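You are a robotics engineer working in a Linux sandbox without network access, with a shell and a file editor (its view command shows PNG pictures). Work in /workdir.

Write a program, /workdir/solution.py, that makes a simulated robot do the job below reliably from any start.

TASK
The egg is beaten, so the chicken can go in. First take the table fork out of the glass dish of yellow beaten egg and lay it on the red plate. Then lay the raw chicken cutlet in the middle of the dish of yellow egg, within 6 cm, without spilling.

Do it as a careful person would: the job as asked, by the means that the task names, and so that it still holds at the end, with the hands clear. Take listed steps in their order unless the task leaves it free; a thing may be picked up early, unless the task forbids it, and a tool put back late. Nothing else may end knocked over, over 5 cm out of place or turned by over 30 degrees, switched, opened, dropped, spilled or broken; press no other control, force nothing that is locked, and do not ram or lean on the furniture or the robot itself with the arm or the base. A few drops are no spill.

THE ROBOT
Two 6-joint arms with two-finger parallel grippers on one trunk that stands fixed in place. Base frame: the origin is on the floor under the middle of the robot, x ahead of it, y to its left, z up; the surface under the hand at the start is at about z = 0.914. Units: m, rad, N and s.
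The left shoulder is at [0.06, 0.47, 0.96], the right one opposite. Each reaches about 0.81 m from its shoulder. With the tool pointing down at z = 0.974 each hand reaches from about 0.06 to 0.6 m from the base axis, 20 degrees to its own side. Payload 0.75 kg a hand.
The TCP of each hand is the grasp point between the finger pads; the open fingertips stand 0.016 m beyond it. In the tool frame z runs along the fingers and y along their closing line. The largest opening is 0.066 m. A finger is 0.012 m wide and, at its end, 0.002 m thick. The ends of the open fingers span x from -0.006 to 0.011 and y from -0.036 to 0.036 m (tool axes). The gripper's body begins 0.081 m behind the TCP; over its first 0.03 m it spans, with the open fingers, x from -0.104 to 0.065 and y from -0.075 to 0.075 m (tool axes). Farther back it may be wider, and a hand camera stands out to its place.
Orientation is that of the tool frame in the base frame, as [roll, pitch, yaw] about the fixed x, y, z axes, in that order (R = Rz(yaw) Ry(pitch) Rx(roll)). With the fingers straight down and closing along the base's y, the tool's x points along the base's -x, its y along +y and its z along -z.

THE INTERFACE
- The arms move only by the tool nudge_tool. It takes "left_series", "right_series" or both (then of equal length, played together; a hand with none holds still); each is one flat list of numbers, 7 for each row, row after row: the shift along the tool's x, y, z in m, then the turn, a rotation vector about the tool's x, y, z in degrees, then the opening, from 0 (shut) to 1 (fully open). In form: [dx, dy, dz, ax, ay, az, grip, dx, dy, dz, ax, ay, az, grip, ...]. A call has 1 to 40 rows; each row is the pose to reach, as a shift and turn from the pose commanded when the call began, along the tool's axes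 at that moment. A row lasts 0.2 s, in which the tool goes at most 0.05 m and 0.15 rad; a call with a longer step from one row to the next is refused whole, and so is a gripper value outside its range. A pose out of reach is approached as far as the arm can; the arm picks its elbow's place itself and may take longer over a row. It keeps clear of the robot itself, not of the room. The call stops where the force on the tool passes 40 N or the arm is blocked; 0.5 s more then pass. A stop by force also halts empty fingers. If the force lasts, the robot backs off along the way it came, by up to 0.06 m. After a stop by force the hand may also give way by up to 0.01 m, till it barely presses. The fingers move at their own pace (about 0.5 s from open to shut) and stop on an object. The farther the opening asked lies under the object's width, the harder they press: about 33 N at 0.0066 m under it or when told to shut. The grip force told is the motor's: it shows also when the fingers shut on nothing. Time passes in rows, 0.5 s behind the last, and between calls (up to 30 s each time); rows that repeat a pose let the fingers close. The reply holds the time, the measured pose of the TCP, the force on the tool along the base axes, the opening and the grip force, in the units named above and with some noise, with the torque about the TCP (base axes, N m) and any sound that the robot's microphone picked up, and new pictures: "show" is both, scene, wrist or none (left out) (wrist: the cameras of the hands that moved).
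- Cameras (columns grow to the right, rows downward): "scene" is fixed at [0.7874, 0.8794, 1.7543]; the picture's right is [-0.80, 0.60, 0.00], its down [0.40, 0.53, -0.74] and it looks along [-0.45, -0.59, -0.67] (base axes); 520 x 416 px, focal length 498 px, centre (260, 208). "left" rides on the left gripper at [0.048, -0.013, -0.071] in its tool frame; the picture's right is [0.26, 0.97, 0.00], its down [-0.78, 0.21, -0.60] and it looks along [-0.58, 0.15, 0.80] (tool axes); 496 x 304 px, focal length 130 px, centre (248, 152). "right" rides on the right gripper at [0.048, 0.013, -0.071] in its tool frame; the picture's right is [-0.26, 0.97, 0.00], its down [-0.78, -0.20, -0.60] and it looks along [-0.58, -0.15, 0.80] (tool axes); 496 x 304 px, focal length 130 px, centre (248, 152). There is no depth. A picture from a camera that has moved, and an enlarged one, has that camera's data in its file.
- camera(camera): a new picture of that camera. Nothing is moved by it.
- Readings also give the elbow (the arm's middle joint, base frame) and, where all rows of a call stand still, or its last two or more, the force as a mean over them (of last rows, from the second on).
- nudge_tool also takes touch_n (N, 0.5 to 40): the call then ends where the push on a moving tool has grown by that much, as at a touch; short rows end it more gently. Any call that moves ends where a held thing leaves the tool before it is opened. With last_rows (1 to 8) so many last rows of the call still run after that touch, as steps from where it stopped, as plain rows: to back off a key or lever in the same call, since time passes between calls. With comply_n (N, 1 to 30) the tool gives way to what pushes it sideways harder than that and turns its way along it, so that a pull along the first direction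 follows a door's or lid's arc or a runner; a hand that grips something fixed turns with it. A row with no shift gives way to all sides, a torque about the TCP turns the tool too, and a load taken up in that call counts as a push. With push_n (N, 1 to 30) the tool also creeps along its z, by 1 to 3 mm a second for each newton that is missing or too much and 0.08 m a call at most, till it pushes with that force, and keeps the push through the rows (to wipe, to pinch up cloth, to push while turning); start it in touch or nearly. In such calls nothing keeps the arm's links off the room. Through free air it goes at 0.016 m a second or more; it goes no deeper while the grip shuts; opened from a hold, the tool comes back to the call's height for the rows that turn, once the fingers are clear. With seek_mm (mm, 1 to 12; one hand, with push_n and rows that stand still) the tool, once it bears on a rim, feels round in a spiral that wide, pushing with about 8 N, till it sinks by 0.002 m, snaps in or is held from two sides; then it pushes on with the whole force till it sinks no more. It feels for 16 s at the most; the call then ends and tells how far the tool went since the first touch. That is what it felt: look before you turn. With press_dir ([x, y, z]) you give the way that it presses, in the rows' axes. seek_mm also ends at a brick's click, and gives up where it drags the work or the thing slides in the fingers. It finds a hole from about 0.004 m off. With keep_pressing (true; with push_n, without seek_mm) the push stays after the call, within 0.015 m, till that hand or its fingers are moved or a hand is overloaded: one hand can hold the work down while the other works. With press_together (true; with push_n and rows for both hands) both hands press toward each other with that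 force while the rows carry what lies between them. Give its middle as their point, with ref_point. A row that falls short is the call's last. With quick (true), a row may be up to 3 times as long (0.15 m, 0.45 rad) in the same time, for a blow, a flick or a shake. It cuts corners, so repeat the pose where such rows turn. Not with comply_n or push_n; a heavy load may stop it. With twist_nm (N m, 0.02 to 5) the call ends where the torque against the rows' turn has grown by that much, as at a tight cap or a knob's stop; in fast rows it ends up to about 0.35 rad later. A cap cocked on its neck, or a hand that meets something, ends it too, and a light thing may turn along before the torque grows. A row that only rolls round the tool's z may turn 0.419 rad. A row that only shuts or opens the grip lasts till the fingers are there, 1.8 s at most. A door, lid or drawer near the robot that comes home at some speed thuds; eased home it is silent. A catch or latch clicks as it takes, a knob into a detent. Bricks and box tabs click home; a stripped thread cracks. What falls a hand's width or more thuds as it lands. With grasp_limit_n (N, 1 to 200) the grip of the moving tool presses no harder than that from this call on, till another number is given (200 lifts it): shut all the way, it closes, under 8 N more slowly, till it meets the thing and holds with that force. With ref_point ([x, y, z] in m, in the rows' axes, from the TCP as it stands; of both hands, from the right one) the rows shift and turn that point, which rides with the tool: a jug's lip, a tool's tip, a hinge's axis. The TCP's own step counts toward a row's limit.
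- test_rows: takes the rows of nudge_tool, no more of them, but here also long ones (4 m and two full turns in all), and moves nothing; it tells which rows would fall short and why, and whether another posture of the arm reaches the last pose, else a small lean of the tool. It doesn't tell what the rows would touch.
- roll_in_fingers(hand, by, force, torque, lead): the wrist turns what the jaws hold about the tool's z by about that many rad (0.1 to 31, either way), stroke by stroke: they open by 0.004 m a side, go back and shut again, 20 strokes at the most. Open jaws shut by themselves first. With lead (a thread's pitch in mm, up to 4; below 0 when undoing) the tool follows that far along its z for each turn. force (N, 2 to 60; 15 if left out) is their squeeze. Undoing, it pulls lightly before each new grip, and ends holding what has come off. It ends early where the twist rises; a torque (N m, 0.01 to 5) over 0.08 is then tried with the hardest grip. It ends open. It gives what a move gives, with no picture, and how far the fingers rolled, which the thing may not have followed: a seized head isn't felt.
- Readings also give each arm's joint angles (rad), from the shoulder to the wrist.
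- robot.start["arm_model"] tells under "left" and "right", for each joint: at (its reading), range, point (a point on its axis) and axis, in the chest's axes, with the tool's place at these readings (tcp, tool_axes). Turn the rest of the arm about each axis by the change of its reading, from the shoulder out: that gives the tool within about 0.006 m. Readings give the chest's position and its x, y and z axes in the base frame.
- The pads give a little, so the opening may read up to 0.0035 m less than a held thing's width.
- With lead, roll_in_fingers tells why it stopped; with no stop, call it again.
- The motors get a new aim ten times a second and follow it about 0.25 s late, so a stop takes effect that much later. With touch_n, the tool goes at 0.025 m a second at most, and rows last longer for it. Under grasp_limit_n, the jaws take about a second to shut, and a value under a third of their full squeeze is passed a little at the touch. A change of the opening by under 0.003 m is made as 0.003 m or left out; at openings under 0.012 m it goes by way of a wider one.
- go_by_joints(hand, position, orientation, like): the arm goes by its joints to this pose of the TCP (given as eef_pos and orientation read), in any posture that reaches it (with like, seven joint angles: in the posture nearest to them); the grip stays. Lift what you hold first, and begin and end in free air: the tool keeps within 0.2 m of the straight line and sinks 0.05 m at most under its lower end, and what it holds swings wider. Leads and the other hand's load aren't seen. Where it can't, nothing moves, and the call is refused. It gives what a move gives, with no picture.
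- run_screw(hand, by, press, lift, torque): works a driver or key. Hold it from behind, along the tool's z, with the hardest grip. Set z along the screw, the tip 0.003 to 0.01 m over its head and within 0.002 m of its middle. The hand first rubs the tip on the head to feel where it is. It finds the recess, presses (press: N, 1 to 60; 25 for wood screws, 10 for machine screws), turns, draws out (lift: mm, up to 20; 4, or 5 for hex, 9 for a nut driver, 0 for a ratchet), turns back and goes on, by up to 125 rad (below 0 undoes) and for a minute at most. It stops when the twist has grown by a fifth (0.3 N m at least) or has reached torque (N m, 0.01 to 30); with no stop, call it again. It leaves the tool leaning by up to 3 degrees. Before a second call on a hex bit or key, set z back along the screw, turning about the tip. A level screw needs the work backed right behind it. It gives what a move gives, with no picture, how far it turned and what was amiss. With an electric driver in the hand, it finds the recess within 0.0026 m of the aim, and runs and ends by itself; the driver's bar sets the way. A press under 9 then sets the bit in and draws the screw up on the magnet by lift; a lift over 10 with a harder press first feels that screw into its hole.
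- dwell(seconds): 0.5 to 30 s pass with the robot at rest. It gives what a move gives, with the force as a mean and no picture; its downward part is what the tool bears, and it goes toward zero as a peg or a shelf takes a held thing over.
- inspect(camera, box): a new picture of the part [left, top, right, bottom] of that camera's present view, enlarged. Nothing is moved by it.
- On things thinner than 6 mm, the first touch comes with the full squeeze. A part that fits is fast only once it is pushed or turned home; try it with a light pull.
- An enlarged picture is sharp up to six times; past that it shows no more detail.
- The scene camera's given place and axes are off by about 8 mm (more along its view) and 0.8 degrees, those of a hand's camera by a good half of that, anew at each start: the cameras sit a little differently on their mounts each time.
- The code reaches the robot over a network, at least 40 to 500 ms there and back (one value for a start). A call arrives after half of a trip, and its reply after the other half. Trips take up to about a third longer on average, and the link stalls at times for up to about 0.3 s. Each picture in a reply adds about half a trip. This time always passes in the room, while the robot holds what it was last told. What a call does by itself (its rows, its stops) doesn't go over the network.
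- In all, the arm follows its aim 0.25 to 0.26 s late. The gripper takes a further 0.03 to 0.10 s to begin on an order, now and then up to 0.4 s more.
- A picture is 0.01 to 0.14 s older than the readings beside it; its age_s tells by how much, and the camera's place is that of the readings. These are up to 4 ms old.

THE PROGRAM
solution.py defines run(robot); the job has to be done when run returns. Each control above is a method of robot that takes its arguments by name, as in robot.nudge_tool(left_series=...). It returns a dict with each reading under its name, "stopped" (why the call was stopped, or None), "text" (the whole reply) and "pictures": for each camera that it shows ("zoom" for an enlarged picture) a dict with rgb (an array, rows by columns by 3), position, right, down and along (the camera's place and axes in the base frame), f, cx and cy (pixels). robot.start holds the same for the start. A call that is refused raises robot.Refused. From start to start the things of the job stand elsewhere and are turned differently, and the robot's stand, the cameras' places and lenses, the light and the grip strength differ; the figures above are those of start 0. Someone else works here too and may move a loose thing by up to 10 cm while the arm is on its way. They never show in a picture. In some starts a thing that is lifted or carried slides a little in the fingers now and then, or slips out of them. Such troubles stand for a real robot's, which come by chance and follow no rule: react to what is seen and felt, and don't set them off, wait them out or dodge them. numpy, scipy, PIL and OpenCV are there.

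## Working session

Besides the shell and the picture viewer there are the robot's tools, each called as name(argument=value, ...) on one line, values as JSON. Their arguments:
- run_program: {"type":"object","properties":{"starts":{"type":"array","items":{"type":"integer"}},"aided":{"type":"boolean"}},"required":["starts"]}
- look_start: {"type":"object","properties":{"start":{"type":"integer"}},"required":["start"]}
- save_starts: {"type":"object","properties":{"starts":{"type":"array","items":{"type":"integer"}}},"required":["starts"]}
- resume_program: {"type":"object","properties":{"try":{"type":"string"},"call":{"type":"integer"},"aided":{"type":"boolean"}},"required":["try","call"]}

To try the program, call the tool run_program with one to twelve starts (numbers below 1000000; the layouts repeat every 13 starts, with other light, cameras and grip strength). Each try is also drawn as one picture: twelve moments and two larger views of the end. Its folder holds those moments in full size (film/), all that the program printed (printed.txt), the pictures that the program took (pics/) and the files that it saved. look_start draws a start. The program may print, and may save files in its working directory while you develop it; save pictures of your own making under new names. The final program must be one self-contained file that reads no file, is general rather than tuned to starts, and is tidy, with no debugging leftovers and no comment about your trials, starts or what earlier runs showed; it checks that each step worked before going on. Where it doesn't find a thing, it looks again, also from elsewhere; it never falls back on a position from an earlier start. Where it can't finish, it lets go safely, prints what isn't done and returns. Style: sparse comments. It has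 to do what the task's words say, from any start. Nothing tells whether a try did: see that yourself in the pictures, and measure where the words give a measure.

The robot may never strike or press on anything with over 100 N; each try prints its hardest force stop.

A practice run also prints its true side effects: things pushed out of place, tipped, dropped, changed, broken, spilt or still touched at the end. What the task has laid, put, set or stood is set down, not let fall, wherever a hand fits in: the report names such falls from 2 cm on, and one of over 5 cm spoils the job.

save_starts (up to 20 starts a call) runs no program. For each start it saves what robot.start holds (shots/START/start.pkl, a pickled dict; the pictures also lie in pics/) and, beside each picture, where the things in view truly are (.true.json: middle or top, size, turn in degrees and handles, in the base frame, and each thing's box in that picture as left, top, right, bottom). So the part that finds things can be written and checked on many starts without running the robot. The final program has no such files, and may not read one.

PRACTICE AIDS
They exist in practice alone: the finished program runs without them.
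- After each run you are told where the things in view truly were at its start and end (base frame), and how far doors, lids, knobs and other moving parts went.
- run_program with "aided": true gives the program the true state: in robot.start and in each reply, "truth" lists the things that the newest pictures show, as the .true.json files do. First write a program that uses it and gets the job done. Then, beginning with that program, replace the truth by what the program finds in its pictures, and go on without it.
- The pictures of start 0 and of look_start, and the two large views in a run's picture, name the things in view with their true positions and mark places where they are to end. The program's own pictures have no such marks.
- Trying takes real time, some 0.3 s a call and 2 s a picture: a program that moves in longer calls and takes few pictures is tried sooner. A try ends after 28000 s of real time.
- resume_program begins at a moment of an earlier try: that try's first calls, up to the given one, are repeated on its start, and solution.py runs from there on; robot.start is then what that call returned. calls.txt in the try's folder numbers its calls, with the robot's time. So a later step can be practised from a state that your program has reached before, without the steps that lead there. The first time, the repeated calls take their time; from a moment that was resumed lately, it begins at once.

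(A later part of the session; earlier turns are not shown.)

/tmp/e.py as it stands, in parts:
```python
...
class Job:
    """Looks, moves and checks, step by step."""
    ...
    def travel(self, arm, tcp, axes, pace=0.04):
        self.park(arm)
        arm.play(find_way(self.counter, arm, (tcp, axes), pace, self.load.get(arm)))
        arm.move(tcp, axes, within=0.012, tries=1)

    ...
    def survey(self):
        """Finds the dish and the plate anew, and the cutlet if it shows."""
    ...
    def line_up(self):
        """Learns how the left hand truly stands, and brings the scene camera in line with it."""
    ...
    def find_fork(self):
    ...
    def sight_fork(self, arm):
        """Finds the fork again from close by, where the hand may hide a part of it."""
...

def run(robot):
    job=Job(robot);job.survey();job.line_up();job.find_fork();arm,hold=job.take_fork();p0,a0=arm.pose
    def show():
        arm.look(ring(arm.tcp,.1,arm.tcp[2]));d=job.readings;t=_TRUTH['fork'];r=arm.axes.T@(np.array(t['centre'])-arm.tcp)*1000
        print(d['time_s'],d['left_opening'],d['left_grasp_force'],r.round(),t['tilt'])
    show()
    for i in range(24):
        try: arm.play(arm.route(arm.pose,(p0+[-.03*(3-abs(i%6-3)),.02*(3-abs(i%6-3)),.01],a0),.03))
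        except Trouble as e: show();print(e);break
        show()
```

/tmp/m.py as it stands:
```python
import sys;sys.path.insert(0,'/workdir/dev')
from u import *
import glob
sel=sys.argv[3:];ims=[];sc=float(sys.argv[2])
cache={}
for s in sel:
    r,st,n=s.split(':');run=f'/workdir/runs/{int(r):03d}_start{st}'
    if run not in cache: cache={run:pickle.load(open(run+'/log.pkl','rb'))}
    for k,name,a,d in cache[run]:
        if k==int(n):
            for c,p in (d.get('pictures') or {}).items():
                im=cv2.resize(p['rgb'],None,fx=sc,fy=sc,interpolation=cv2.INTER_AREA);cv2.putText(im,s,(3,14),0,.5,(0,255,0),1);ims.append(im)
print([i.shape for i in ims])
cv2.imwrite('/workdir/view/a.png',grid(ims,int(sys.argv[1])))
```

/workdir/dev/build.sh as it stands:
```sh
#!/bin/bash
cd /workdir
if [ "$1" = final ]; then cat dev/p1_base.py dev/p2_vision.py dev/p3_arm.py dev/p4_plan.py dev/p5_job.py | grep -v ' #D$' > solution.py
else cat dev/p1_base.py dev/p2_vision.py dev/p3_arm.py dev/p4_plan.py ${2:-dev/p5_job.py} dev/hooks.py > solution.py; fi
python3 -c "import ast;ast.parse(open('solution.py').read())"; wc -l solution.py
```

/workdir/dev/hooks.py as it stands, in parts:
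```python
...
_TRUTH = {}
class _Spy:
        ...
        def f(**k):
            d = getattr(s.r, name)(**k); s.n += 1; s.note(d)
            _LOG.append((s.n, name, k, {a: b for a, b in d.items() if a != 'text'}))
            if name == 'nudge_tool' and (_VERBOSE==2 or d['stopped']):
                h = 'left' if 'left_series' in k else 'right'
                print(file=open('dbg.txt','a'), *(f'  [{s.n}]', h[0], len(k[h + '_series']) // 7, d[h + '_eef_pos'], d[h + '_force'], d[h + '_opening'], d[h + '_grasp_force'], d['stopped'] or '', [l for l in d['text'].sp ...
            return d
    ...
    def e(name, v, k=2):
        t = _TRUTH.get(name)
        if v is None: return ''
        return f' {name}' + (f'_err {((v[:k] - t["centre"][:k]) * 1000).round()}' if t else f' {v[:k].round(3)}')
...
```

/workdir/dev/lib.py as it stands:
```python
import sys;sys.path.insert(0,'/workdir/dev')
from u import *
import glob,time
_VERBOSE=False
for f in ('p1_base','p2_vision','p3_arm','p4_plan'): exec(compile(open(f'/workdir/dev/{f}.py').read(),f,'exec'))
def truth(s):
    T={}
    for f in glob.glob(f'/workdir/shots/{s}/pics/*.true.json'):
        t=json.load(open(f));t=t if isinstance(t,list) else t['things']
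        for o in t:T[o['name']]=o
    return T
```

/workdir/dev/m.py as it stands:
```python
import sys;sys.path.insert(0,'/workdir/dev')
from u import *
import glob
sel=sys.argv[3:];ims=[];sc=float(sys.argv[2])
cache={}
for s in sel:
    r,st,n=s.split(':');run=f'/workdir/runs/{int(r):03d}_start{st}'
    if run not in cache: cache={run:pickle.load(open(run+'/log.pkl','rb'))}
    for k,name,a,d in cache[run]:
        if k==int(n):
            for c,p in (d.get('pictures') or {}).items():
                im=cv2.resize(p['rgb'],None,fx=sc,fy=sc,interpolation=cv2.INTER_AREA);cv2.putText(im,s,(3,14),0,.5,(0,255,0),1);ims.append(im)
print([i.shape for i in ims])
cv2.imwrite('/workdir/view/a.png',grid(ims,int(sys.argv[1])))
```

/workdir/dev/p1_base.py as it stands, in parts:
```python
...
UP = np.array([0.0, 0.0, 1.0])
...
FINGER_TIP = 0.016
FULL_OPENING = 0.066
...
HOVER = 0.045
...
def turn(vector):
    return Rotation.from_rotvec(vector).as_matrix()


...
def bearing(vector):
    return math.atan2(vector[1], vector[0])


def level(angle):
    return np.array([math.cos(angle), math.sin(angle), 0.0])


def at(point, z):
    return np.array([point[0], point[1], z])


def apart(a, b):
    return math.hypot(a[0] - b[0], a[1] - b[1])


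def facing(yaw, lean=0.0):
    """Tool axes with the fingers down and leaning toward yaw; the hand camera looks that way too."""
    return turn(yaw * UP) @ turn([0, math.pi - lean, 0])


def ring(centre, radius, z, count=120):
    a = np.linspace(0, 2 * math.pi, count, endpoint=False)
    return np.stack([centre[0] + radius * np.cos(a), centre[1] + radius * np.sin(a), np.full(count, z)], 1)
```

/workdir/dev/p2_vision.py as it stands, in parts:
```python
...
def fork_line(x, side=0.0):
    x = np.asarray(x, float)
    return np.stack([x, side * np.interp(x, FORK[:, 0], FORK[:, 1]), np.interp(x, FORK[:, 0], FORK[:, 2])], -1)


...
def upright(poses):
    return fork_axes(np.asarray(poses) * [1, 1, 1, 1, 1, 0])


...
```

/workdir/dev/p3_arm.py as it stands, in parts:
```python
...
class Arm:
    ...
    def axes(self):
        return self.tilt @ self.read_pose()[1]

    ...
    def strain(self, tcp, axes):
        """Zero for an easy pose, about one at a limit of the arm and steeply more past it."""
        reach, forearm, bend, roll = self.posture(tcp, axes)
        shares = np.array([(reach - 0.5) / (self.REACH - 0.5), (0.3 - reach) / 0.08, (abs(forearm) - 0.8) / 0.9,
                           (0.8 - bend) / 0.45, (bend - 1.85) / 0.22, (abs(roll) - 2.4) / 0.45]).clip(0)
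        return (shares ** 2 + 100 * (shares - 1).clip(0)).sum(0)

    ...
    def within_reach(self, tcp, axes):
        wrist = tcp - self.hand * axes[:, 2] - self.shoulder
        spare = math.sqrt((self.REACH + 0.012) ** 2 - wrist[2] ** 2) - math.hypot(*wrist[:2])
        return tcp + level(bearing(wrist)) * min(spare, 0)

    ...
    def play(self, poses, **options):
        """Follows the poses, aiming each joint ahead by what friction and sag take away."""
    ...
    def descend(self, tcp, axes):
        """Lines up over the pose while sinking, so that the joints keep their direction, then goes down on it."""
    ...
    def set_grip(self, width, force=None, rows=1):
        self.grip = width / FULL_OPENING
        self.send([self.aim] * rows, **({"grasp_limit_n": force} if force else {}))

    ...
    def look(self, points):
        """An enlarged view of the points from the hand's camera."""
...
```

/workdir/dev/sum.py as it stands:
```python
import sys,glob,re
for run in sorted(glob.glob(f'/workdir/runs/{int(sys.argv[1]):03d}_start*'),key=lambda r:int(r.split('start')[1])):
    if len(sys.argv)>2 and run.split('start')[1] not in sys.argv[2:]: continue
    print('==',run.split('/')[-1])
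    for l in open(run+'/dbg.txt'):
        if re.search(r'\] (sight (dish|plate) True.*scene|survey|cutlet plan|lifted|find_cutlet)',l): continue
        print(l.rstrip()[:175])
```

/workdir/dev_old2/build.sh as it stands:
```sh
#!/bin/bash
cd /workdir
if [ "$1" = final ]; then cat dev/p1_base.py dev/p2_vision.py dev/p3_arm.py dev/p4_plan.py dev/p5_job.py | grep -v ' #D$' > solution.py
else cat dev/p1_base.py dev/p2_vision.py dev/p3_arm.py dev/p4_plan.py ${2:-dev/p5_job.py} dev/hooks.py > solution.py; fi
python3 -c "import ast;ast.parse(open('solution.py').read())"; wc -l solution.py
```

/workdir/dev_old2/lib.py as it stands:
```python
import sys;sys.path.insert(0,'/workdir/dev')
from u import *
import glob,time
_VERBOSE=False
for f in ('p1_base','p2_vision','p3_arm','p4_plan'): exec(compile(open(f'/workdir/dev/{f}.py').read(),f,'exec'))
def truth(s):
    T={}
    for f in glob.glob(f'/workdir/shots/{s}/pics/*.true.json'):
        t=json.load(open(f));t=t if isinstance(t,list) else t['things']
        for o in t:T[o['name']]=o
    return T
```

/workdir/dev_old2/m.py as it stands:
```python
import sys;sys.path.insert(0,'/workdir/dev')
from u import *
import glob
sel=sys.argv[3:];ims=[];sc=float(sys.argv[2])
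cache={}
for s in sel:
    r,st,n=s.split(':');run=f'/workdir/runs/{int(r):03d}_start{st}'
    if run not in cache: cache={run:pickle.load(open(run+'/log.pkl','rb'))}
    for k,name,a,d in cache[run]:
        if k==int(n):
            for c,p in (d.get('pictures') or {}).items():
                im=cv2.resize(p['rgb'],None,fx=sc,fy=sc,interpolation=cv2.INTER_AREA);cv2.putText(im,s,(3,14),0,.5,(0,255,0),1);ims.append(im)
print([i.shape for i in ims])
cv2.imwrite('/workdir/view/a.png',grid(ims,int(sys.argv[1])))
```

```bash
cd /workdir && python3 - <<'E'
exec(open('/workdir/dev/lib.py').read())
for s in (0,1,2,3,4,5,6,7,9,10,11,12):
    T=truth(s);st=pickle.load(open(f'/workdir/shots/{s}/start.pkl','rb'))
    d=np.array(T['egg pie dish']['centre'][:2]);p=np.array(T['red side plate']['centre'][:2]);f=T['table fork'];c=np.array(T['chicken cutlet']['centre'][:2])
    L=np.array([.06,.47]);R=np.array([.06,-.47])
    print(s,'dish',d.round(2),'plate',p.round(2),'cut',c.round(2),'fork',np.round(f['centre'],3),'yaw',f['yaw'],'tilt',f['tilt'],'L-plate %.3f R-plate %.3f R-fork %.3f L-fork %.3f bearing L-fork %.0f L-plate %.0f'%(apart(p,L),apart(p,R),apart(f['centre'],R),apart(f['centre'],L),math.degrees(bearing(np.array(f['centre'][:2])-L)),math.degrees(bearing(p-L))))
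E
```

```text
0 dish [0.37 0.26] plate [ 0.49 -0.17] cut [ 0.36 -0.05] fork [0.438 0.202 0.963] yaw 165.0 tilt 21 L-plate 0.771 R-plate 0.524 R-fork 0.771 L-fork 0.463 bearing L-fork -35 L-plate -56
1 dish [0.37 0.31] plate [0.5 0. ] cut [0.36 0.  ] fork [0.412 0.394 0.963] yaw -92.0 tilt 21 L-plate 0.640 R-plate 0.646 R-fork 0.933 L-fork 0.360 bearing L-fork -12 L-plate -47
2 dish [0.35 0.35] plate [ 0.5  -0.03] cut [0.36 0.05] fork [0.399 0.265 0.963] yaw 146.0 tilt 21 L-plate 0.660 R-plate 0.622 R-fork 0.809 L-fork 0.396 bearing L-fork -31 L-plate -49
3 dish [0.41 0.28] plate [ 0.51 -0.05] cut [0.36 0.  ] fork [0.39  0.37  0.963] yaw -53.0 tilt 21 L-plate 0.690 R-plate 0.615 R-fork 0.902 L-fork 0.345 bearing L-fork -17 L-plate -49
4 dish [0.38 0.21] plate [ 0.53 -0.15] cut [0.36 0.  ] fork [0.303 0.27  0.963] yaw -10.0 tilt 21 L-plate 0.779 R-plate 0.568 R-fork 0.779 L-fork 0.315 bearing L-fork -39 L-plate -53
5 dish [0.44 0.3 ] plate [ 0.52 -0.07] cut [0.41 0.  ] fork [0.524 0.251 0.963] yaw 175.0 tilt 21 L-plate 0.714 R-plate 0.609 R-fork 0.857 L-fork 0.513 bearing L-fork -25 L-plate -50
6 dish [0.4  0.33] plate [ 0.48 -0.1 ] cut [0.36 0.  ] fork [0.336 0.395 0.963] yaw -20.0 tilt 21 L-plate 0.708 R-plate 0.558 R-fork 0.908 L-fork 0.286 bearing L-fork -15 L-plate -54
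7 dish [0.44 0.32] plate [ 0.54 -0.01] cut [0.36 0.05] fork [0.354 0.284 0.963] yaw 49.0 tilt 21 L-plate 0.675 R-plate 0.667 R-fork 0.809 L-fork 0.348 bearing L-fork -32 L-plate -45
9 dish [0.39 0.21] plate [ 0.5  -0.17] cut [ 0.36 -0.05] fork [0.304 0.172 0.963] yaw 48.0 tilt 21 L-plate 0.775 R-plate 0.529 R-fork 0.687 L-fork 0.385 bearing L-fork -51 L-plate -56
10 dish [0.44 0.32] plate [ 0.56 -0.08] cut [0.41 0.  ] fork [0.53  0.344 0.963] yaw -140.0 tilt 21 L-plate 0.736 R-plate 0.633 R-fork 0.940 L-fork 0.487 bearing L-fork -15 L-plate -48
11 dish [0.41 0.22] plate [ 0.5  -0.16] cut [ 0.36 -0.05] fork [0.495 0.185 0.963] yaw -173.0 tilt 21 L-plate 0.772 R-plate 0.540 R-fork 0.786 L-fork 0.520 bearing L-fork -33 L-plate -55
12 dish [0.43 0.36] plate [ 0.51 -0.07] cut [0.36 0.05] fork [0.496 0.433 0.963] yaw -107.0 tilt 21 L-plate 0.704 R-plate 0.606 R-fork 1.003 L-fork 0.438 bearing L-fork -5 L-plate -50
```

```bash
cd /workdir && for r in 015 016; do echo == $r; cat runs/${r}_start0/printed.txt | cut -c1-160 | head -42; done; python3 dev/m.py 3 0.9 17:0:11 17:0:14 17:0:18 17:1:11 17:1:14 17:1:18
```

```text
== 015
0 42.1 0.0147 0.9 [-70.  -4.  52.] 53 [0.367, 0.265, 0.94] None
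3 43.6 0.014 32.3 [-69.  -6.  52.] 54 [0.367, 0.265, 0.94] None
6 45.1 0.0152 0.2 [-68.  -9.  53.] 54 [0.367, 0.265, 0.94] None
9 46.6 0.014 32.9 [-67.  -9.  53.] 51 [0.367, 0.265, 0.94] None
12 48.1 0.0145 32.8 [-63. -12.  57.] 48 [0.367, 0.265, 0.94] None
15 49.6 0.015 32.9 [-61. -12.  60.] 45 [0.36, 0.257, 0.94] None
18 51.1 0.016 33.1 [-56. -16.  64.] 43 [0.356, 0.249, 0.94] None
21 52.7 0.0155 33.2 [-54. -16.  66.] 39 [0.345, 0.23, 0.94] None
24 54.1 0.0145 32.1 [-50.  -9.  70.] 37 [0.341, 0.216, 0.94] None
27 55.6 0.0138 32.6 [-47.  -8.  72.] 34 [0.34, 0.199, 0.94] None
30 57.3 0.0132 33.4 [-44.  -6.  74.] 31 [0.341, 0.187, 0.94] None
33 58.8 0.0132 33.5 [-45.  -7.  74.] 26 [0.342, 0.177, 0.94] None
36 60.3 0.0132 32.8 [-44.  -7.  74.] 23 [0.344, 0.173, 0.94] None
39 61.4 0.0132 32.9 [-44.  -7.  74.] 23 [0.344, 0.172, 0.94] None
== 016
40.0 1.0425 0.0125 32.9 [-78.  -2.   0.] 78 20 
41.3 1.074 0.0145 0.6 [-73.  -3.  53.] 90 52 
42.6 1.1081 0.0145 33.5 [-69.  -4.  67.] 96 61 
44.7 1.1444 0.0 23.4 [  6.   5. 200.] 200 155 stopped in row 2 (left hand): the held thing left the tool; 
46.0 1.1673 0.0 23.7 [ 21.  10. 227.] 228 155 
47.3 1.1679 0.0 24.0 [ 22.  10. 227.] 229 155 
48.6 1.1686 0.0 23.3 [ 21.   9. 228.] 229 155 
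49.9 1.1691 0.0 23.4 [ 21.  10. 229.] 230 155 
51.1 1.1695 0.0 23.2 [ 21.   9. 229.] 230 155 
52.4 1.1728 0.0 22.9 [ 47.   2. 240.] 244 155 
53.7 1.1741 0.0 23.3 [ 76.  -5. 248.] 260 155 
55.0 1.1749 0.0 23.4 [103. -10. 257.] 277 155 
56.3 1.182 0.0 24.0 [ 75.  -4. 260.] 270 155 
57.6 1.1821 0.0 23.3 [ 47.   3. 252.] 256 155 
58.9 1.1824 0.0 23.2 [ 18.   9. 244.] 245 155 
60.2 1.1739 0.0 23.3 [ 46.   3. 240.] 245 155 
61.5 1.1736 0.0 23.1 [ 76.  -3. 248.] 259 155 
62.9 1.1746 0.0 23.7 [104.  -8. 256.] 277 155 
64.2 1.1802 0.0 23.4 [ 76.  -3. 258.] 269 155 
65.5 1.1804 0.0 23.3 [ 47.   3. 250.] 254 155 
66.8 1.1805 0.0 23.1 [ 19.   9. 242.] 243 155 
[(274, 446, 3), (274, 446, 3), (274, 446, 3), (274, 446, 3)]
```

View /workdir/view/a.png

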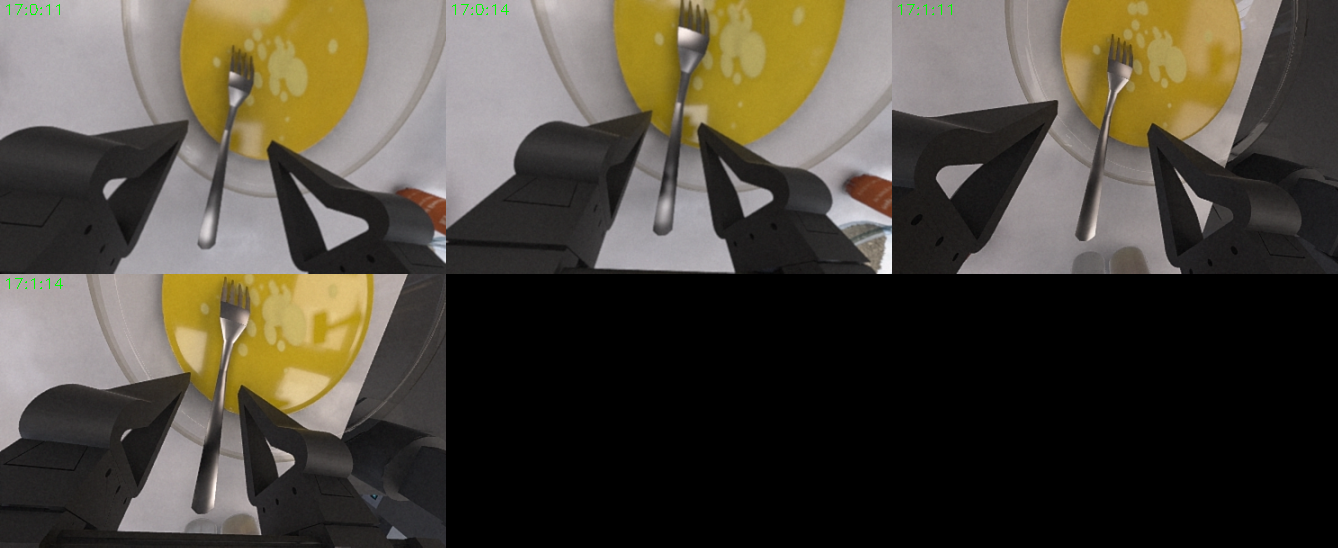

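```bash
cd /workdir && python3 - <<'E'
exec(open('/workdir/dev/lib.py').read())
L=pickle.load(open('runs/017_start7/log.pkl','rb'))
for n,name,a,d in L:
    if name!='dbg' and n in (13,14,15,16,17,18,19,26):
        t=d.get('truth');t=t if isinstance(t,list) else t['things']
        for o in t:
            if 'fork' in o['name'] or 'egg' in o['name']: print(n,name,{k:v for k,v in o.items() if k not in('box',)})
for s in (0,1):
  L=pickle.load(open(f'runs/017_start{s}/log.pkl','rb'))
  for n,name,a,d in L:
    if name!='dbg' and 11<=n<=17:
        t=d.get('truth');t=t if isinstance(t,list) else t['things']
        print(s,n,name,d.get('left_eef_pos'),[(o['centre'],o['yaw'],o['tilt']) for o in t if 'fork' in o['name'] or 'egg' in o['name']])
E
python3 dev/m.py 2 1.3 17:7:16 17:7:19 17:0:17 17:1:17
```

```text
13 inspect {'name': 'table fork', 'centre': [0.354, 0.284, 0.963], 'size': [0.202, 0.025, 0.017], 'yaw': 49.0, 'tilt': 21, 'foot_top_z': [0.919, 1.006]}
13 inspect {'name': 'egg pie dish', 'centre': [0.442, 0.319, 0.94], 'size': [0.276, 0.276, 0.052], 'yaw': 83.0, 'tilt': 0, 'foot_top_z': [0.914, 0.966]}
14 nudge_tool {'name': 'table fork', 'centre': [0.354, 0.284, 0.963], 'size': [0.202, 0.025, 0.017], 'yaw': 49.0, 'tilt': 21, 'foot_top_z': [0.919, 1.006]}
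14 nudge_tool {'name': 'egg pie dish', 'centre': [0.442, 0.319, 0.94], 'size': [0.276, 0.276, 0.052], 'yaw': 83.0, 'tilt': 0, 'foot_top_z': [0.914, 0.966]}
15 nudge_tool {'name': 'table fork', 'centre': [0.362, 0.288, 0.96], 'size': [0.202, 0.025, 0.017], 'yaw': 51.0, 'tilt': 19, 'foot_top_z': [0.919, 1.001]}
15 nudge_tool {'name': 'egg pie dish', 'centre': [0.442, 0.319, 0.94], 'size': [0.276, 0.276, 0.052], 'yaw': 83.0, 'tilt': 0, 'foot_top_z': [0.914, 0.966]}
16 inspect {'name': 'table fork', 'centre': [0.364, 0.29, 0.959], 'size': [0.202, 0.025, 0.017], 'yaw': 51.0, 'tilt': 19, 'foot_top_z': [0.919, 1.0]}
16 inspect {'name': 'egg pie dish', 'centre': [0.442, 0.319, 0.94], 'size': [0.276, 0.276, 0.052], 'yaw': 83.0, 'tilt': 0, 'foot_top_z': [0.914, 0.966]}
17 nudge_tool {'name': 'table fork', 'centre': [0.369, 0.299, 0.957], 'size': [0.202, 0.025, 0.017], 'yaw': 50.0, 'tilt': 17, 'foot_top_z': [0.919, 0.996]}
17 nudge_tool {'name': 'egg pie dish', 'centre': [0.442, 0.319, 0.94], 'size': [0.276, 0.276, 0.052], 'yaw': 83.0, 'tilt': 0, 'foot_top_z': [0.914, 0.966]}
18 nudge_tool {'name': 'table fork', 'centre': [0.369, 0.3, 1.013], 'size': [0.202, 0.025, 0.017], 'yaw': 50.0, 'tilt': 38, 'foot_top_z': [0.944, 1.082]}
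18 nudge_tool {'name': 'egg pie dish', 'centre': [0.442, 0.319, 0.94], 'size': [0.276, 0.276, 0.052], 'yaw': 83.0, 'tilt': 0, 'foot_top_z': [0.914, 0.966]}
19 inspect {'name': 'table fork', 'centre': [0.369, 0.3, 1.013], 'size': [0.202, 0.025, 0.017], 'yaw': 50.0, 'tilt': 38, 'foot_top_z': [0.944, 1.082]}
19 inspect {'name': 'egg pie dish', 'centre': [0.442, 0.319, 0.94], 'size': [0.276, 0.276, 0.052], 'yaw': 83.0, 'tilt': 0, 'foot_top_z': [0.914, 0.966]}
26 nudge_tool {'name': 'table fork', 'centre': [0.279, 0.36, 1.027], 'size': [0.202, 0.025, 0.017], 'yaw': 49.0, 'tilt': 33, 'foot_top_z': [0.964, 1.09]}
26 nudge_tool {'name': 'egg pie dish', 'centre': [0.438, 0.322, 0.94], 'size': [0.276, 0.276, 0.052], 'yaw': 83.0, 'tilt': 0, 'foot_top_z': [0.914, 0.966]}
0 11 inspect None [([0.438, 0.202, 0.963], 165.0, 21), ([0.367, 0.265, 0.94], -161.0, 0)]
0 12 nudge_tool [0.4375, 0.2023, 0.9766] [([0.438, 0.202, 0.963], 165.0, 21), ([0.367, 0.265, 0.94], -161.0, 0)]
0 13 nudge_tool [0.4386, 0.2039, 0.9633] [([0.428, 0.208, 0.959], 168.0, 19), ([0.367, 0.265, 0.94], -161.0, 0)]
0 14 inspect None [([0.424, 0.21, 0.958], 168.0, 18), ([0.367, 0.265, 0.94], -161.0, 0)]
0 15 nudge_tool [0.4387, 0.2041, 0.9622] [([0.412, 0.212, 0.956], 167.0, 17), ([0.367, 0.265, 0.94], -161.0, 0)]
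0 16 nudge_tool [0.4411, 0.2038, 1.0179] [([0.414, 0.211, 1.012], 167.0, 16), ([0.367, 0.265, 0.94], -161.0, 0)]
0 17 inspect None [([0.414, 0.211, 1.012], 167.0, 16), ([0.367, 0.265, 0.94], -161.0, 0)]
1 11 inspect None [([0.412, 0.394, 0.963], -92.0, 21), ([0.366, 0.312, 0.94], -58.0, 0)]
1 12 nudge_tool [0.4121, 0.3988, 0.9863] [([0.412, 0.394, 0.963], -92.0, 21), ([0.366, 0.312, 0.94], -58.0, 0)]
1 13 nudge_tool [0.414, 0.396, 0.9662] [([0.409, 0.386, 0.96], -90.0, 19), ([0.366, 0.312, 0.94], -59.0, 0)]
1 14 inspect None [([0.408, 0.381, 0.959], -89.0, 18), ([0.366, 0.312, 0.94], -59.0, 0)]
1 15 nudge_tool [0.4133, 0.3957, 0.9621] [([0.412, 0.365, 0.956], -91.0, 17), ([0.366, 0.312, 0.94], -59.0, 0)]
1 16 nudge_tool [0.4135, 0.3962, 1.0201] [([0.413, 0.366, 1.008], -92.0, 24), ([0.366, 0.312, 0.94], -59.0, 0)]
1 17 inspect None [([0.413, 0.366, 1.008], -92.0, 24), ([0.366, 0.312, 0.94], -59.0, 0)]
[(395, 645, 3), (395, 645, 3), (395, 645, 3), (395, 645, 3)]
```

View /workdir/view/a.png

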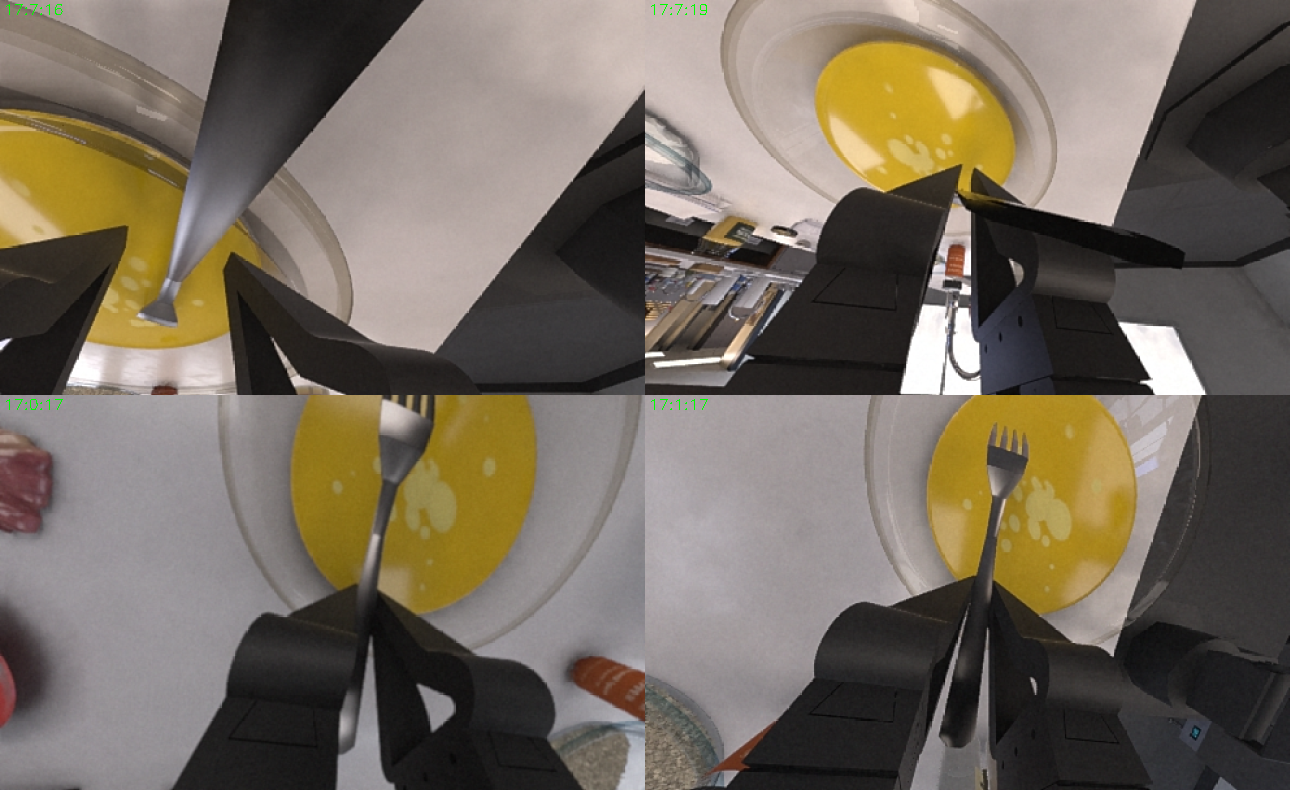

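```bash
cd /workdir && cat > dev/exp_hold.sh <<'E'
#!/bin/bash
# exp_hold.sh s beta bite opening
cd /workdir
python3 - "$@" <<'P'
import sys,re
s,b,bite,op=sys.argv[1:5]
j=open('dev/p5_job.py').read()
j=j[:j.index('def run(robot):')]+f'''
def run(robot):
    job=Job(robot);job.survey();job.line_up();job.find_fork();c=job.counter;arm=job.arms[0]
    def grasp():
        frame=upright(c.fork);best=None
        for flip in (0,math.pi):
            ax=frame@facing(0,math.radians({b}))@turn(flip*UP);tcp=c.fork[:3]+frame@fork_line({s})-ax[:,2]*(FINGER_TIP-{bite})
            st=arm.strain(tcp,ax)
            if best is None or st<best[0]: best=st,tcp,ax
        return best[1:]
    tcp,ax=grasp();job.travel(arm,tcp+(HOVER+.01)*UP,ax);job.sight_fork(arm);tcp,ax=grasp()
    arm.grip={op}/FULL_OPENING;arm.descend(tcp,ax)
    last=[None]
    def show(tag='',force=False):
        d=job.readings;t=_TRUTH['fork'];r=arm.axes.T@(np.array(t['centre'])-arm.tcp)*1000
        v=np.r_[r/2.5,t['tilt']/1.5,d['left_grasp_force']/4,d['left_opening']/.0005]
        if force or last[0] is None or np.abs(v-last[0]).max()>1:
            last[0]=v;print(tag,d['time_s'],d['left_opening'],d['left_grasp_force'],r.round(),t['tilt'],'z',round(arm.tcp[2],3),_TRUTH['dish']['centre'][:2])
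    show('at');arm.set_grip(0,200,rows=4);show('shut',1);p0,a0=arm.pose
    way=level(bearing(at(c.plate,0)-p0))
    path=[p0+UP*.02*k for k in range(1,5)]+[p0+UP*.08+way*.02*min(k,16-k) for k in range(1,17)]
    for p in path:
        try: arm.play([(arm.within_reach(p,a0),a0)])
        except Trouble as e: show('',1);print(e);break
        show()
    show('end',1);arm.look(ring(arm.tcp,.1,arm.tcp[2]))
'''
open('/tmp/e.py','w').write(j)
P
dev/build.sh dev /tmp/e.py
E
chmod +x dev/exp_hold.sh; dev/exp_hold.sh 0.002 20 0.019 0.03
```

```text
1236 solution.py
```

run_program(starts=[0,3,7], aided=true)

```text
start 0: the program ran to its end; ended at 53 s after 35 calls; force stops 0; side effects: fork is still touched; picture: runs/018_start0/film.png
truly, at the start (base frame, m): table fork middle [0.438, 0.202, 0.963], turned 165.0 degrees; red side plate middle [0.49, -0.17, 0.928], turned -107.0 degrees; chicken cutlet middle [0.357, -0.05, 0.921]; egg pie dish middle [0.367, 0.265, 0.94], turned -161.0 degrees; lid middle [0.354, 0.626, 1.109], turned -90.0 degrees; olive oil bottle middle [0.354, 0.626, 1.015], turned -90.0 degrees; nozzle cap middle [0.336, 0.552, 1.096], turned -80.0 degrees; nozzle cap middle [0.395, 0.56, 1.041], turned -80.0 degrees; oil squeeze bottle middle [0.336, 0.552, 1.0], turned -80.0 degrees; vinegar squeeze bottle middle [0.395, 0.56, 0.972], turned -80.0 degrees; cayenne jar lid middle [0.559, 0.516, 1.014], turned -38.0 degrees; cayenne pepper jar middle [0.559, 0.516, 0.966], turned -38.0 degrees
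truly, at the end (base frame, m): table fork middle [0.426, 0.215, 1.026], turned 167.0 degrees; red side plate middle [0.49, -0.17, 0.928], turned -107.0 degrees; chicken cutlet middle [0.357, -0.05, 0.921]; egg pie dish middle [0.363, 0.242, 0.94], turned -162.0 degrees; cayenne jar lid middle [0.559, 0.516, 1.014], turned -38.0 degrees; cayenne pepper jar middle [0.559, 0.516, 0.966], turned -38.0 degrees; nozzle cap middle [0.395, 0.56, 1.041], turned -80.0 degrees; vinegar squeeze bottle middle [0.395, 0.56, 0.972], turned -80.0 degrees; oil squeeze bottle middle [0.336, 0.552, 1.0], turned -80.0 degrees; nozzle cap middle [0.336, 0.552, 1.096], turned -80.0 degrees; utensil unit top drawer middle [0.443, 0.459, 0.73], slid to 0.0 (shut 0.0, open 0.46); cornstarch pie dish middle [0.781, 0.006, 0.936], turned -90.0 degrees; small glass bowl middle [0.85, 0.3, 0.933], turned -90.0 degrees; olive oil bottle middle [0.354, 0.626, 1.015], turned -90.0 degrees; lid middle [0.354, 0.626, 1.109], turned -90.0 degrees
truly, parts that move: utensil unit top drawer slides from 0 (shut) to 460 (open) mm: 0 at the start, 0 to 0 on the way, 0 at the end
at 31.0 0.0295 0.1 [10.  2. -5.] 20 z 0.957 [0.367, 0.265]
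shut 32.8 0.0053 33.3 [20.  2. -5.] 18 z 0.954 [0.367, 0.265]
 36.6 0.0067 1.0 [17.  1.  3.] 34 z 1.032 [0.367, 0.265]
 37.6 0.0065 32.5 [18.  2. 10.] 56 z 1.031 [0.367, 0.265]
 39.5 0.0065 32.7 [18.  2.  9.] 54 z 1.029 [0.367, 0.265]
 40.5 0.0063 33.4 [19.  2.  8.] 49 z 1.031 [0.367, 0.259]
 42.4 0.0 31.3 [19.  7.  5.] 86 z 1.031 [0.366, 0.25]
 49.3 0.0 29.7 [19.  6.  6.] 91 z 1.029 [0.363, 0.242]
end 52.2 0.0 29.5 [20.  7.  6.] 91 z 1.033 [0.363, 0.242]

start 3: the program ran to its end; ended at 46 s after 35 calls; force stops 0; side effects: fork is still touched; picture: runs/018_start3/film.png
truly, at the start (base frame, m): table fork middle [0.39, 0.37, 0.963], turned -53.0 degrees; red side plate middle [0.511, -0.052, 0.928], turned -22.0 degrees; chicken cutlet middle [0.357, 0.0, 0.921]; egg pie dish middle [0.406, 0.277, 0.94], turned -19.0 degrees; nozzle cap middle [0.336, 0.602, 1.096], turned -80.0 degrees; nozzle cap middle [0.395, 0.61, 1.041], turned -80.0 degrees; oil squeeze bottle middle [0.336, 0.602, 1.0], turned -80.0 degrees; cayenne jar lid middle [0.56, 0.566, 1.014], turned -38.0 degrees; vinegar squeeze bottle middle [0.395, 0.61, 0.972], turned -80.0 degrees; cayenne pepper jar middle [0.56, 0.566, 0.966], turned -38.0 degrees; olive oil bottle middle [0.354, 0.676, 1.015], turned -90.0 degrees
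truly, at the end (base frame, m): table fork middle [0.393, 0.356, 1.042], turned -54.0 degrees; red side plate middle [0.511, -0.052, 0.928], turned -22.0 degrees; chicken cutlet middle [0.357, 0.0, 0.921]; egg pie dish middle [0.406, 0.277, 0.94], turned -19.0 degrees; nozzle cap middle [0.395, 0.61, 1.041], turned -80.0 degrees; oil squeeze bottle middle [0.336, 0.602, 1.0], turned -80.0 degrees; nozzle cap middle [0.336, 0.602, 1.096], turned -80.0 degrees; vinegar squeeze bottle middle [0.395, 0.61, 0.972], turned -80.0 degrees; cayenne jar lid middle [0.56, 0.566, 1.014], turned -38.0 degrees; cayenne pepper jar middle [0.56, 0.566, 0.966], turned -38.0 degrees; olive oil bottle middle [0.354, 0.676, 1.015], turned -90.0 degrees
at 27.1 0.03 0.0 [-5. -4. -6.] 20 z 0.955 [0.406, 0.277]
shut 28.7 0.0053 20.5 [-13.  -5.  -5.] 19 z 0.954 [0.406, 0.277]
end 46.0 0.0053 21.2 [-12.  -5.  -6.] 18 z 1.037 [0.406, 0.277]

start 7: the program ran to its end; ended at 46 s after 35 calls; force stops 0; side effects: fork is still touched; picture: runs/018_start7/film.png
truly, at the start (base frame, m): table fork middle [0.354, 0.284, 0.963], turned 49.0 degrees; red side plate middle [0.539, -0.006, 0.928], turned 97.0 degrees; chicken cutlet middle [0.357, 0.05, 0.921]; egg pie dish middle [0.442, 0.319, 0.94], turned 83.0 degrees; nozzle cap middle [0.395, 0.66, 1.041], turned -80.0 degrees; oil squeeze bottle middle [0.336, 0.652, 1.0], turned -80.0 degrees; vinegar squeeze bottle middle [0.395, 0.66, 0.972], turned -80.0 degrees; cayenne jar lid middle [0.559, 0.616, 1.014], turned -38.0 degrees; cayenne pepper jar middle [0.559, 0.616, 0.966], turned -38.0 degrees; lid middle [0.354, 0.726, 1.109], turned -90.0 degrees; olive oil bottle middle [0.354, 0.726, 1.015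], turned -90.0 degrees
truly, at the end (base frame, m): table fork middle [0.358, 0.284, 1.042], turned 49.0 degrees; red side plate middle [0.539, -0.006, 0.928], turned 97.0 degrees; chicken cutlet middle [0.357, 0.05, 0.921]; egg pie dish middle [0.442, 0.319, 0.94], turned 83.0 degrees; oil squeeze bottle middle [0.336, 0.652, 1.0], turned -80.0 degrees; nozzle cap middle [0.336, 0.652, 1.096], turned -80.0 degrees; nozzle cap middle [0.395, 0.66, 1.041], turned -80.0 degrees; vinegar squeeze bottle middle [0.395, 0.66, 0.972], turned -80.0 degrees; cayenne jar lid middle [0.559, 0.616, 1.014], turned -38.0 degrees; cayenne pepper jar middle [0.559, 0.616, 0.966], turned -38.0 degrees; olive oil bottle middle [0.354, 0.726, 1.015], turned -90.0 degrees; lid middle [0.354, 0.726, 1.109], turned -90.0 degrees
at 26.5 0.03 0.1 [ 6.  0. -4.] 21 z 0.959 [0.442, 0.319]
shut 28.2 0.0046 33.4 [ 4. -2. -5.] 20 z 0.957 [0.442, 0.319]
end 45.5 0.0046 33.5 [ 4. -3. -5.] 19 z 1.037 [0.442, 0.319]
```

```bash
cd /workdir && cat > dev/ev.py <<'E'
exec(open('/workdir/dev/lib.py').read())
import re
for run in sorted(glob.glob('/workdir/runs/*_start*')):
    n0=int(run.split('/')[-1][:3])
    if not int(sys.argv[1])<=n0<=int(sys.argv[2]) or not os.path.exists(run+'/log.pkl'): continue
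    L=pickle.load(open(run+'/log.pkl','rb'));out=[];t0=None;last=None
    for n,name,a,d in L:
        if name!='nudge_tool' or 'left_series' not in a: continue
        t=d.get('truth')
        if not t: continue
        t=t if isinstance(t,list) else t['things'];f=[o for o in t if 'fork' in o['name']]
        if not f: continue
        f=f[0];R=Rotation.from_euler('xyz',d['left_orientation']).as_matrix();r=R.T@(np.array(f['centre'])-d['left_eef_pos'])
        if a['left_series'][-1]>0 or np.linalg.norm(r)>.125 and t0 is None or (a.get('grasp_limit_n') or 99)<7: 
            if t0 is not None: out.append(f'end{d["time_s"]-t0:.0f}|')
            t0=None;continue
        if t0 is None: t0=d['time_s'];last=None
        v=np.array([d['left_opening']/.0003,d['left_grasp_force']/5,r[0]/.005,r[2]/.005])
        if last is None or np.abs(v-last).max()>1:
            last=v;out.append(f"{d['time_s']-t0:.1f}s o{d['left_opening']*1000:.1f} F{d['left_grasp_force']:.0f} r{np.linalg.norm(r)*1000:.0f} a{math.degrees(math.atan2(r[2],abs(r[0]))):.0f};")
    if out: print(run.split('/')[-1],' '.join(out)[:420])
E
python3 dev/ev.py 2 14
```

```text
Traceback (most recent call last):
  File "/workdir/dev/ev.py", line 5, in <module>
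    if not int(sys.argv[1])<=n0<=int(sys.argv[2]) or not os.path.exists(run+'/log.pkl'): continue
                                                         ^^
NameError: name 'os' is not defined. Did you forget to import 'os'?
```

```bash
cd /workdir && sed -i 's/^import re$/import re,os/' dev/ev.py && python3 dev/ev.py 2 14
```

```text
Traceback (most recent call last):
  File "/workdir/dev/ev.py", line 7, in <module>
    for n,name,a,d in L:
        ^^^^^^^^^^
ValueError: not enough values to unpack (expected 4, got 2)
```

```bash
cd /workdir && sed -i 's/    for n,name,a,d in L:/    for n,name,a,d in [x for x in L if len(x)==4]:/' dev/ev.py && python3 dev/ev.py 2 14
```

```text
009_start7 0.0s o12.7 F33 r70 a32; 6.8s o12.2 F33 r77 a25; end11|
010_start0 0.0s o12.7 F33 r78 a-8; 1.7s o13.5 F34 r81 a6; 6.9s o13.0 F33 r90 a9; 14.1s o13.0 F32 r89 a-1; 15.7s o13.0 F33 r88 a-8; end18| 0.0s o0.0 F25 r92 a44; end2| 0.0s o15.2 F33 r95 a38; 7.7s o15.2 F33 r92 a43; end15|
010_start1 0.0s o14.6 F29 r80 a11; 6.7s o14.6 F29 r82 a17; 9.9s o14.6 F29 r81 a12; 11.1s o14.6 F29 r81 a9; end14| 0.0s o14.6 F29 r82 a19; end11| 0.0s o14.9 F29 r83 a18; end10| 0.0s o14.4 F28 r82 a17; end11| 0.0s o14.2 F29 r83 a15; 7.2s o13.9 F29 r81 a17; end10| 0.0s o13.2 F29 r82 a15; 1.6s o13.4 F1 r82 a25; 3.2s o13.2 F29 r83 a25; 7.1s o13.0 F29 r83 a17; end10| 0.0s o14.4 F29 r78 a18; 1.6s o2.2 F0 r82 a40; 3.1s o0.0 F20 r83 a41
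010_start2 0.0s o14.4 F31 r86 a15; 11.1s o14.4 F32 r92 a20; 17.2s o14.4 F32 r87 a21; end20|
010_start3 0.0s o9.4 F21 r28 a45; 4.8s o0.0 F16 r112 a48; end6|
011_start7 0.0s o12.4 F33 r70 a32; end9| 0.0s o13.8 F33 r66 a36; 2.2s o0.0 F24 r98 a71;
012_start11 0.0s o11.2 F30 r78 a2; 16.0s o11.2 F30 r74 a6; end23|
012_start3 0.0s o12.0 F21 r67 a4; 8.4s o11.8 F21 r65 a-2; end18|
012_start7 0.0s o13.9 F33 r75 a27; 1.8s o14.9 F33 r81 a47; 6.8s o0.0 F23 r209 a46; end8| 0.0s o9.2 F33 r23 a62; 11.7s o9.2 F33 r24 a49; end15|
013_start11 0.0s o11.8 F10 r75 a6; end2|
014_start0 0.0s o12.5 F33 r78 a0; 12.2s o0.0 F29 r86 a55; 16.2s o0.0 F26 r85 a45; 22.5s o0.0 F27 r86 a40; end24|
014_start1 0.0s o13.4 F29 r80 a13; 7.7s o13.0 F28 r82 a9; end19|
014_start11 0.0s o11.5 F30 r75 a-12; 2.1s o12.2 F30 r76 a2; end21|
014_start2 0.0s o12.2 F32 r84 a13; 11.7s o12.2 F33 r77 a30; end22|
014_start4 0.0s o13.9 F29 r83 a37; 10.9s o13.9 F29 r86 a31; end18|
014_start5 0.0s o11.7 F33 r78 a-12; end21|
```

```bash
cd /workdir && python3 dev/sum.py 14 | grep -E "==|plan [01]|shut|lay \[|sight plate.*left" | cut -c1-110 | head -40
```

```text
== 014_start0
[9 19s] plan 0 4.7 hold [-0.0803  0.     -0.0007] beta 5 flip 0
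[11 31s] plan 0 3.5 hold [-0.0803 -0.     -0.0007] beta 5 flip 0
[15 38s] shut 0.0125 | fork [0.437, 0.203, 0.963] 2.915 20
[16 41s] lay [ 0.4808 -0.1442  0.9477  5.0615  0.0314  0.    ] tip 36 3.8
[19 55s] sight plate True plate_err [1. 2.] left tilt [ 2.5 -1.2] mm 0.89
[19 55s] lay [ 0.4819 -0.1417  0.9477  5.0615  0.0314  0.    ] tip 36 3.0
[26 65s] at lay [ 0.4544 -0.0662  0.9572] [ 0.4543 -0.065   0.9573] 0.0 | fork [0.485, -0.145, 0.959] -1.239 9
== 014_start1
[9 13s] plan 0 0.5 hold [-0.081  -0.     -0.0008] beta 15 flip 0
[11 22s] plan 0 -0.5 hold [-0.081   0.     -0.0008] beta 15 flip 0
[15 30s] shut 0.0134 | fork [0.411, 0.394, 0.962] -1.606 21
[16 32s] lay [0.498  0.0182 0.9477 5.0615 0.0314 0.    ] tip 12 0.4
[18 38s] sight plate True plate_err [-1.  3.] left tilt [-1.3 -1.4] mm 0.90
[18 38s] lay [0.4803 0.0282 0.9477 5.4105 0.0314 0.    ] tip 0 0.1
[20 42s] sight plate False plate_err [-1.  3.] left tilt [-1.3 -1.4] mm 0.90
[21 42s] lay [0.4894 0.0141 0.9477 5.4105 0.0314 0.    ] tip 0 0.2
[26 52s] at lay [0.4373 0.0762 0.9544] [0.4366 0.075  0.9544] 0.0132 | fork [0.485, 0.01, 0.959] -0.855 16 F [
== 014_start2
[9 13s] plan 0 2.2 hold [-0.0814  0.     -0.0009] beta 20 flip 1
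[11 21s] plan 0 1.2 hold [-0.0814  0.     -0.0009] beta 20 flip 1
[16 29s] shut 0.0122 | fork [0.4, 0.265, 0.963] 2.548 21
[17 31s] lay [ 0.49   -0.013   0.9477  4.8869  0.0314  0.    ] tip 12 1.3
[20 44s] sight plate True plate_err [0. 3.] left tilt [8.9 0.2] mm 0.86
[20 44s] lay [0.4869 0.0031 0.9477 5.0615 0.0314 0.    ] tip 0 0.4
[25 54s] at lay [0.459  0.0795 0.9543] [0.458  0.0775 0.9551] 0.0126 | fork [0.487, 0.005, 0.951] -1.204 7 F [
== 014_start4
[9 19s] plan 0 22.5 hold [0.0257 0.     0.0098] beta -25 flip 1
[14 35s] plan 0 29.6 hold [-0.0467 -0.      0.0083] beta 25 flip 1
[19 47s] sight plate False plate_err [16.  2.] left tilt [-3.3  3.9] mm 0.89
[23 49s] plan 0 1.5 hold [-0.0823 -0.     -0.0014] beta 35 flip 0
[25 56s] plan 0 0.5 hold [-0.0823  0.     -0.0014] beta 35 flip 0
[32 65s] shut 0.0139 | fork [0.303, 0.268, 0.962] -0.140 20
[33 67s] lay [ 0.5248 -0.1315  0.9477  5.5851  0.0314  0.    ] tip 12 1.0
[35 73s] sight plate True plate_err [-4. -5.] left tilt [-0.4  3. ] mm 0.89
[35 73s] lay [ 0.5124 -0.1322  0.9477  5.236   0.0314  0.    ] tip 12 1.0
[37 76s] sight plate True plate_err [-4. -4.] left tilt [-1.6  1.8] mm 0.89
[37 76s] lay [ 0.5122 -0.1307  0.9477  5.236   0.0314  0.    ] tip 12 0.9
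[45 85s] at lay [ 0.471  -0.0594  0.9557] [ 0.4709 -0.0597  0.9537] 0.0139 | fork [0.518, -0.132, 0.955] -1.06
[51 95s] sight plate True plate_err [15.  5.] left tilt [-1.7  1.7] mm 0.89
```

```bash
cd /workdir && python3 dev/m.py 3 0.85 14:0:14 14:0:19 14:1:18 14:2:15 14:2:20 14:4:35 14:11:14 14:11:19 14:5:19
```

```text
[(258, 422, 3), (258, 422, 3), (258, 422, 3), (258, 422, 3), (258, 422, 3), (258, 422, 3), (258, 422, 3), (258, 422, 3)]
```

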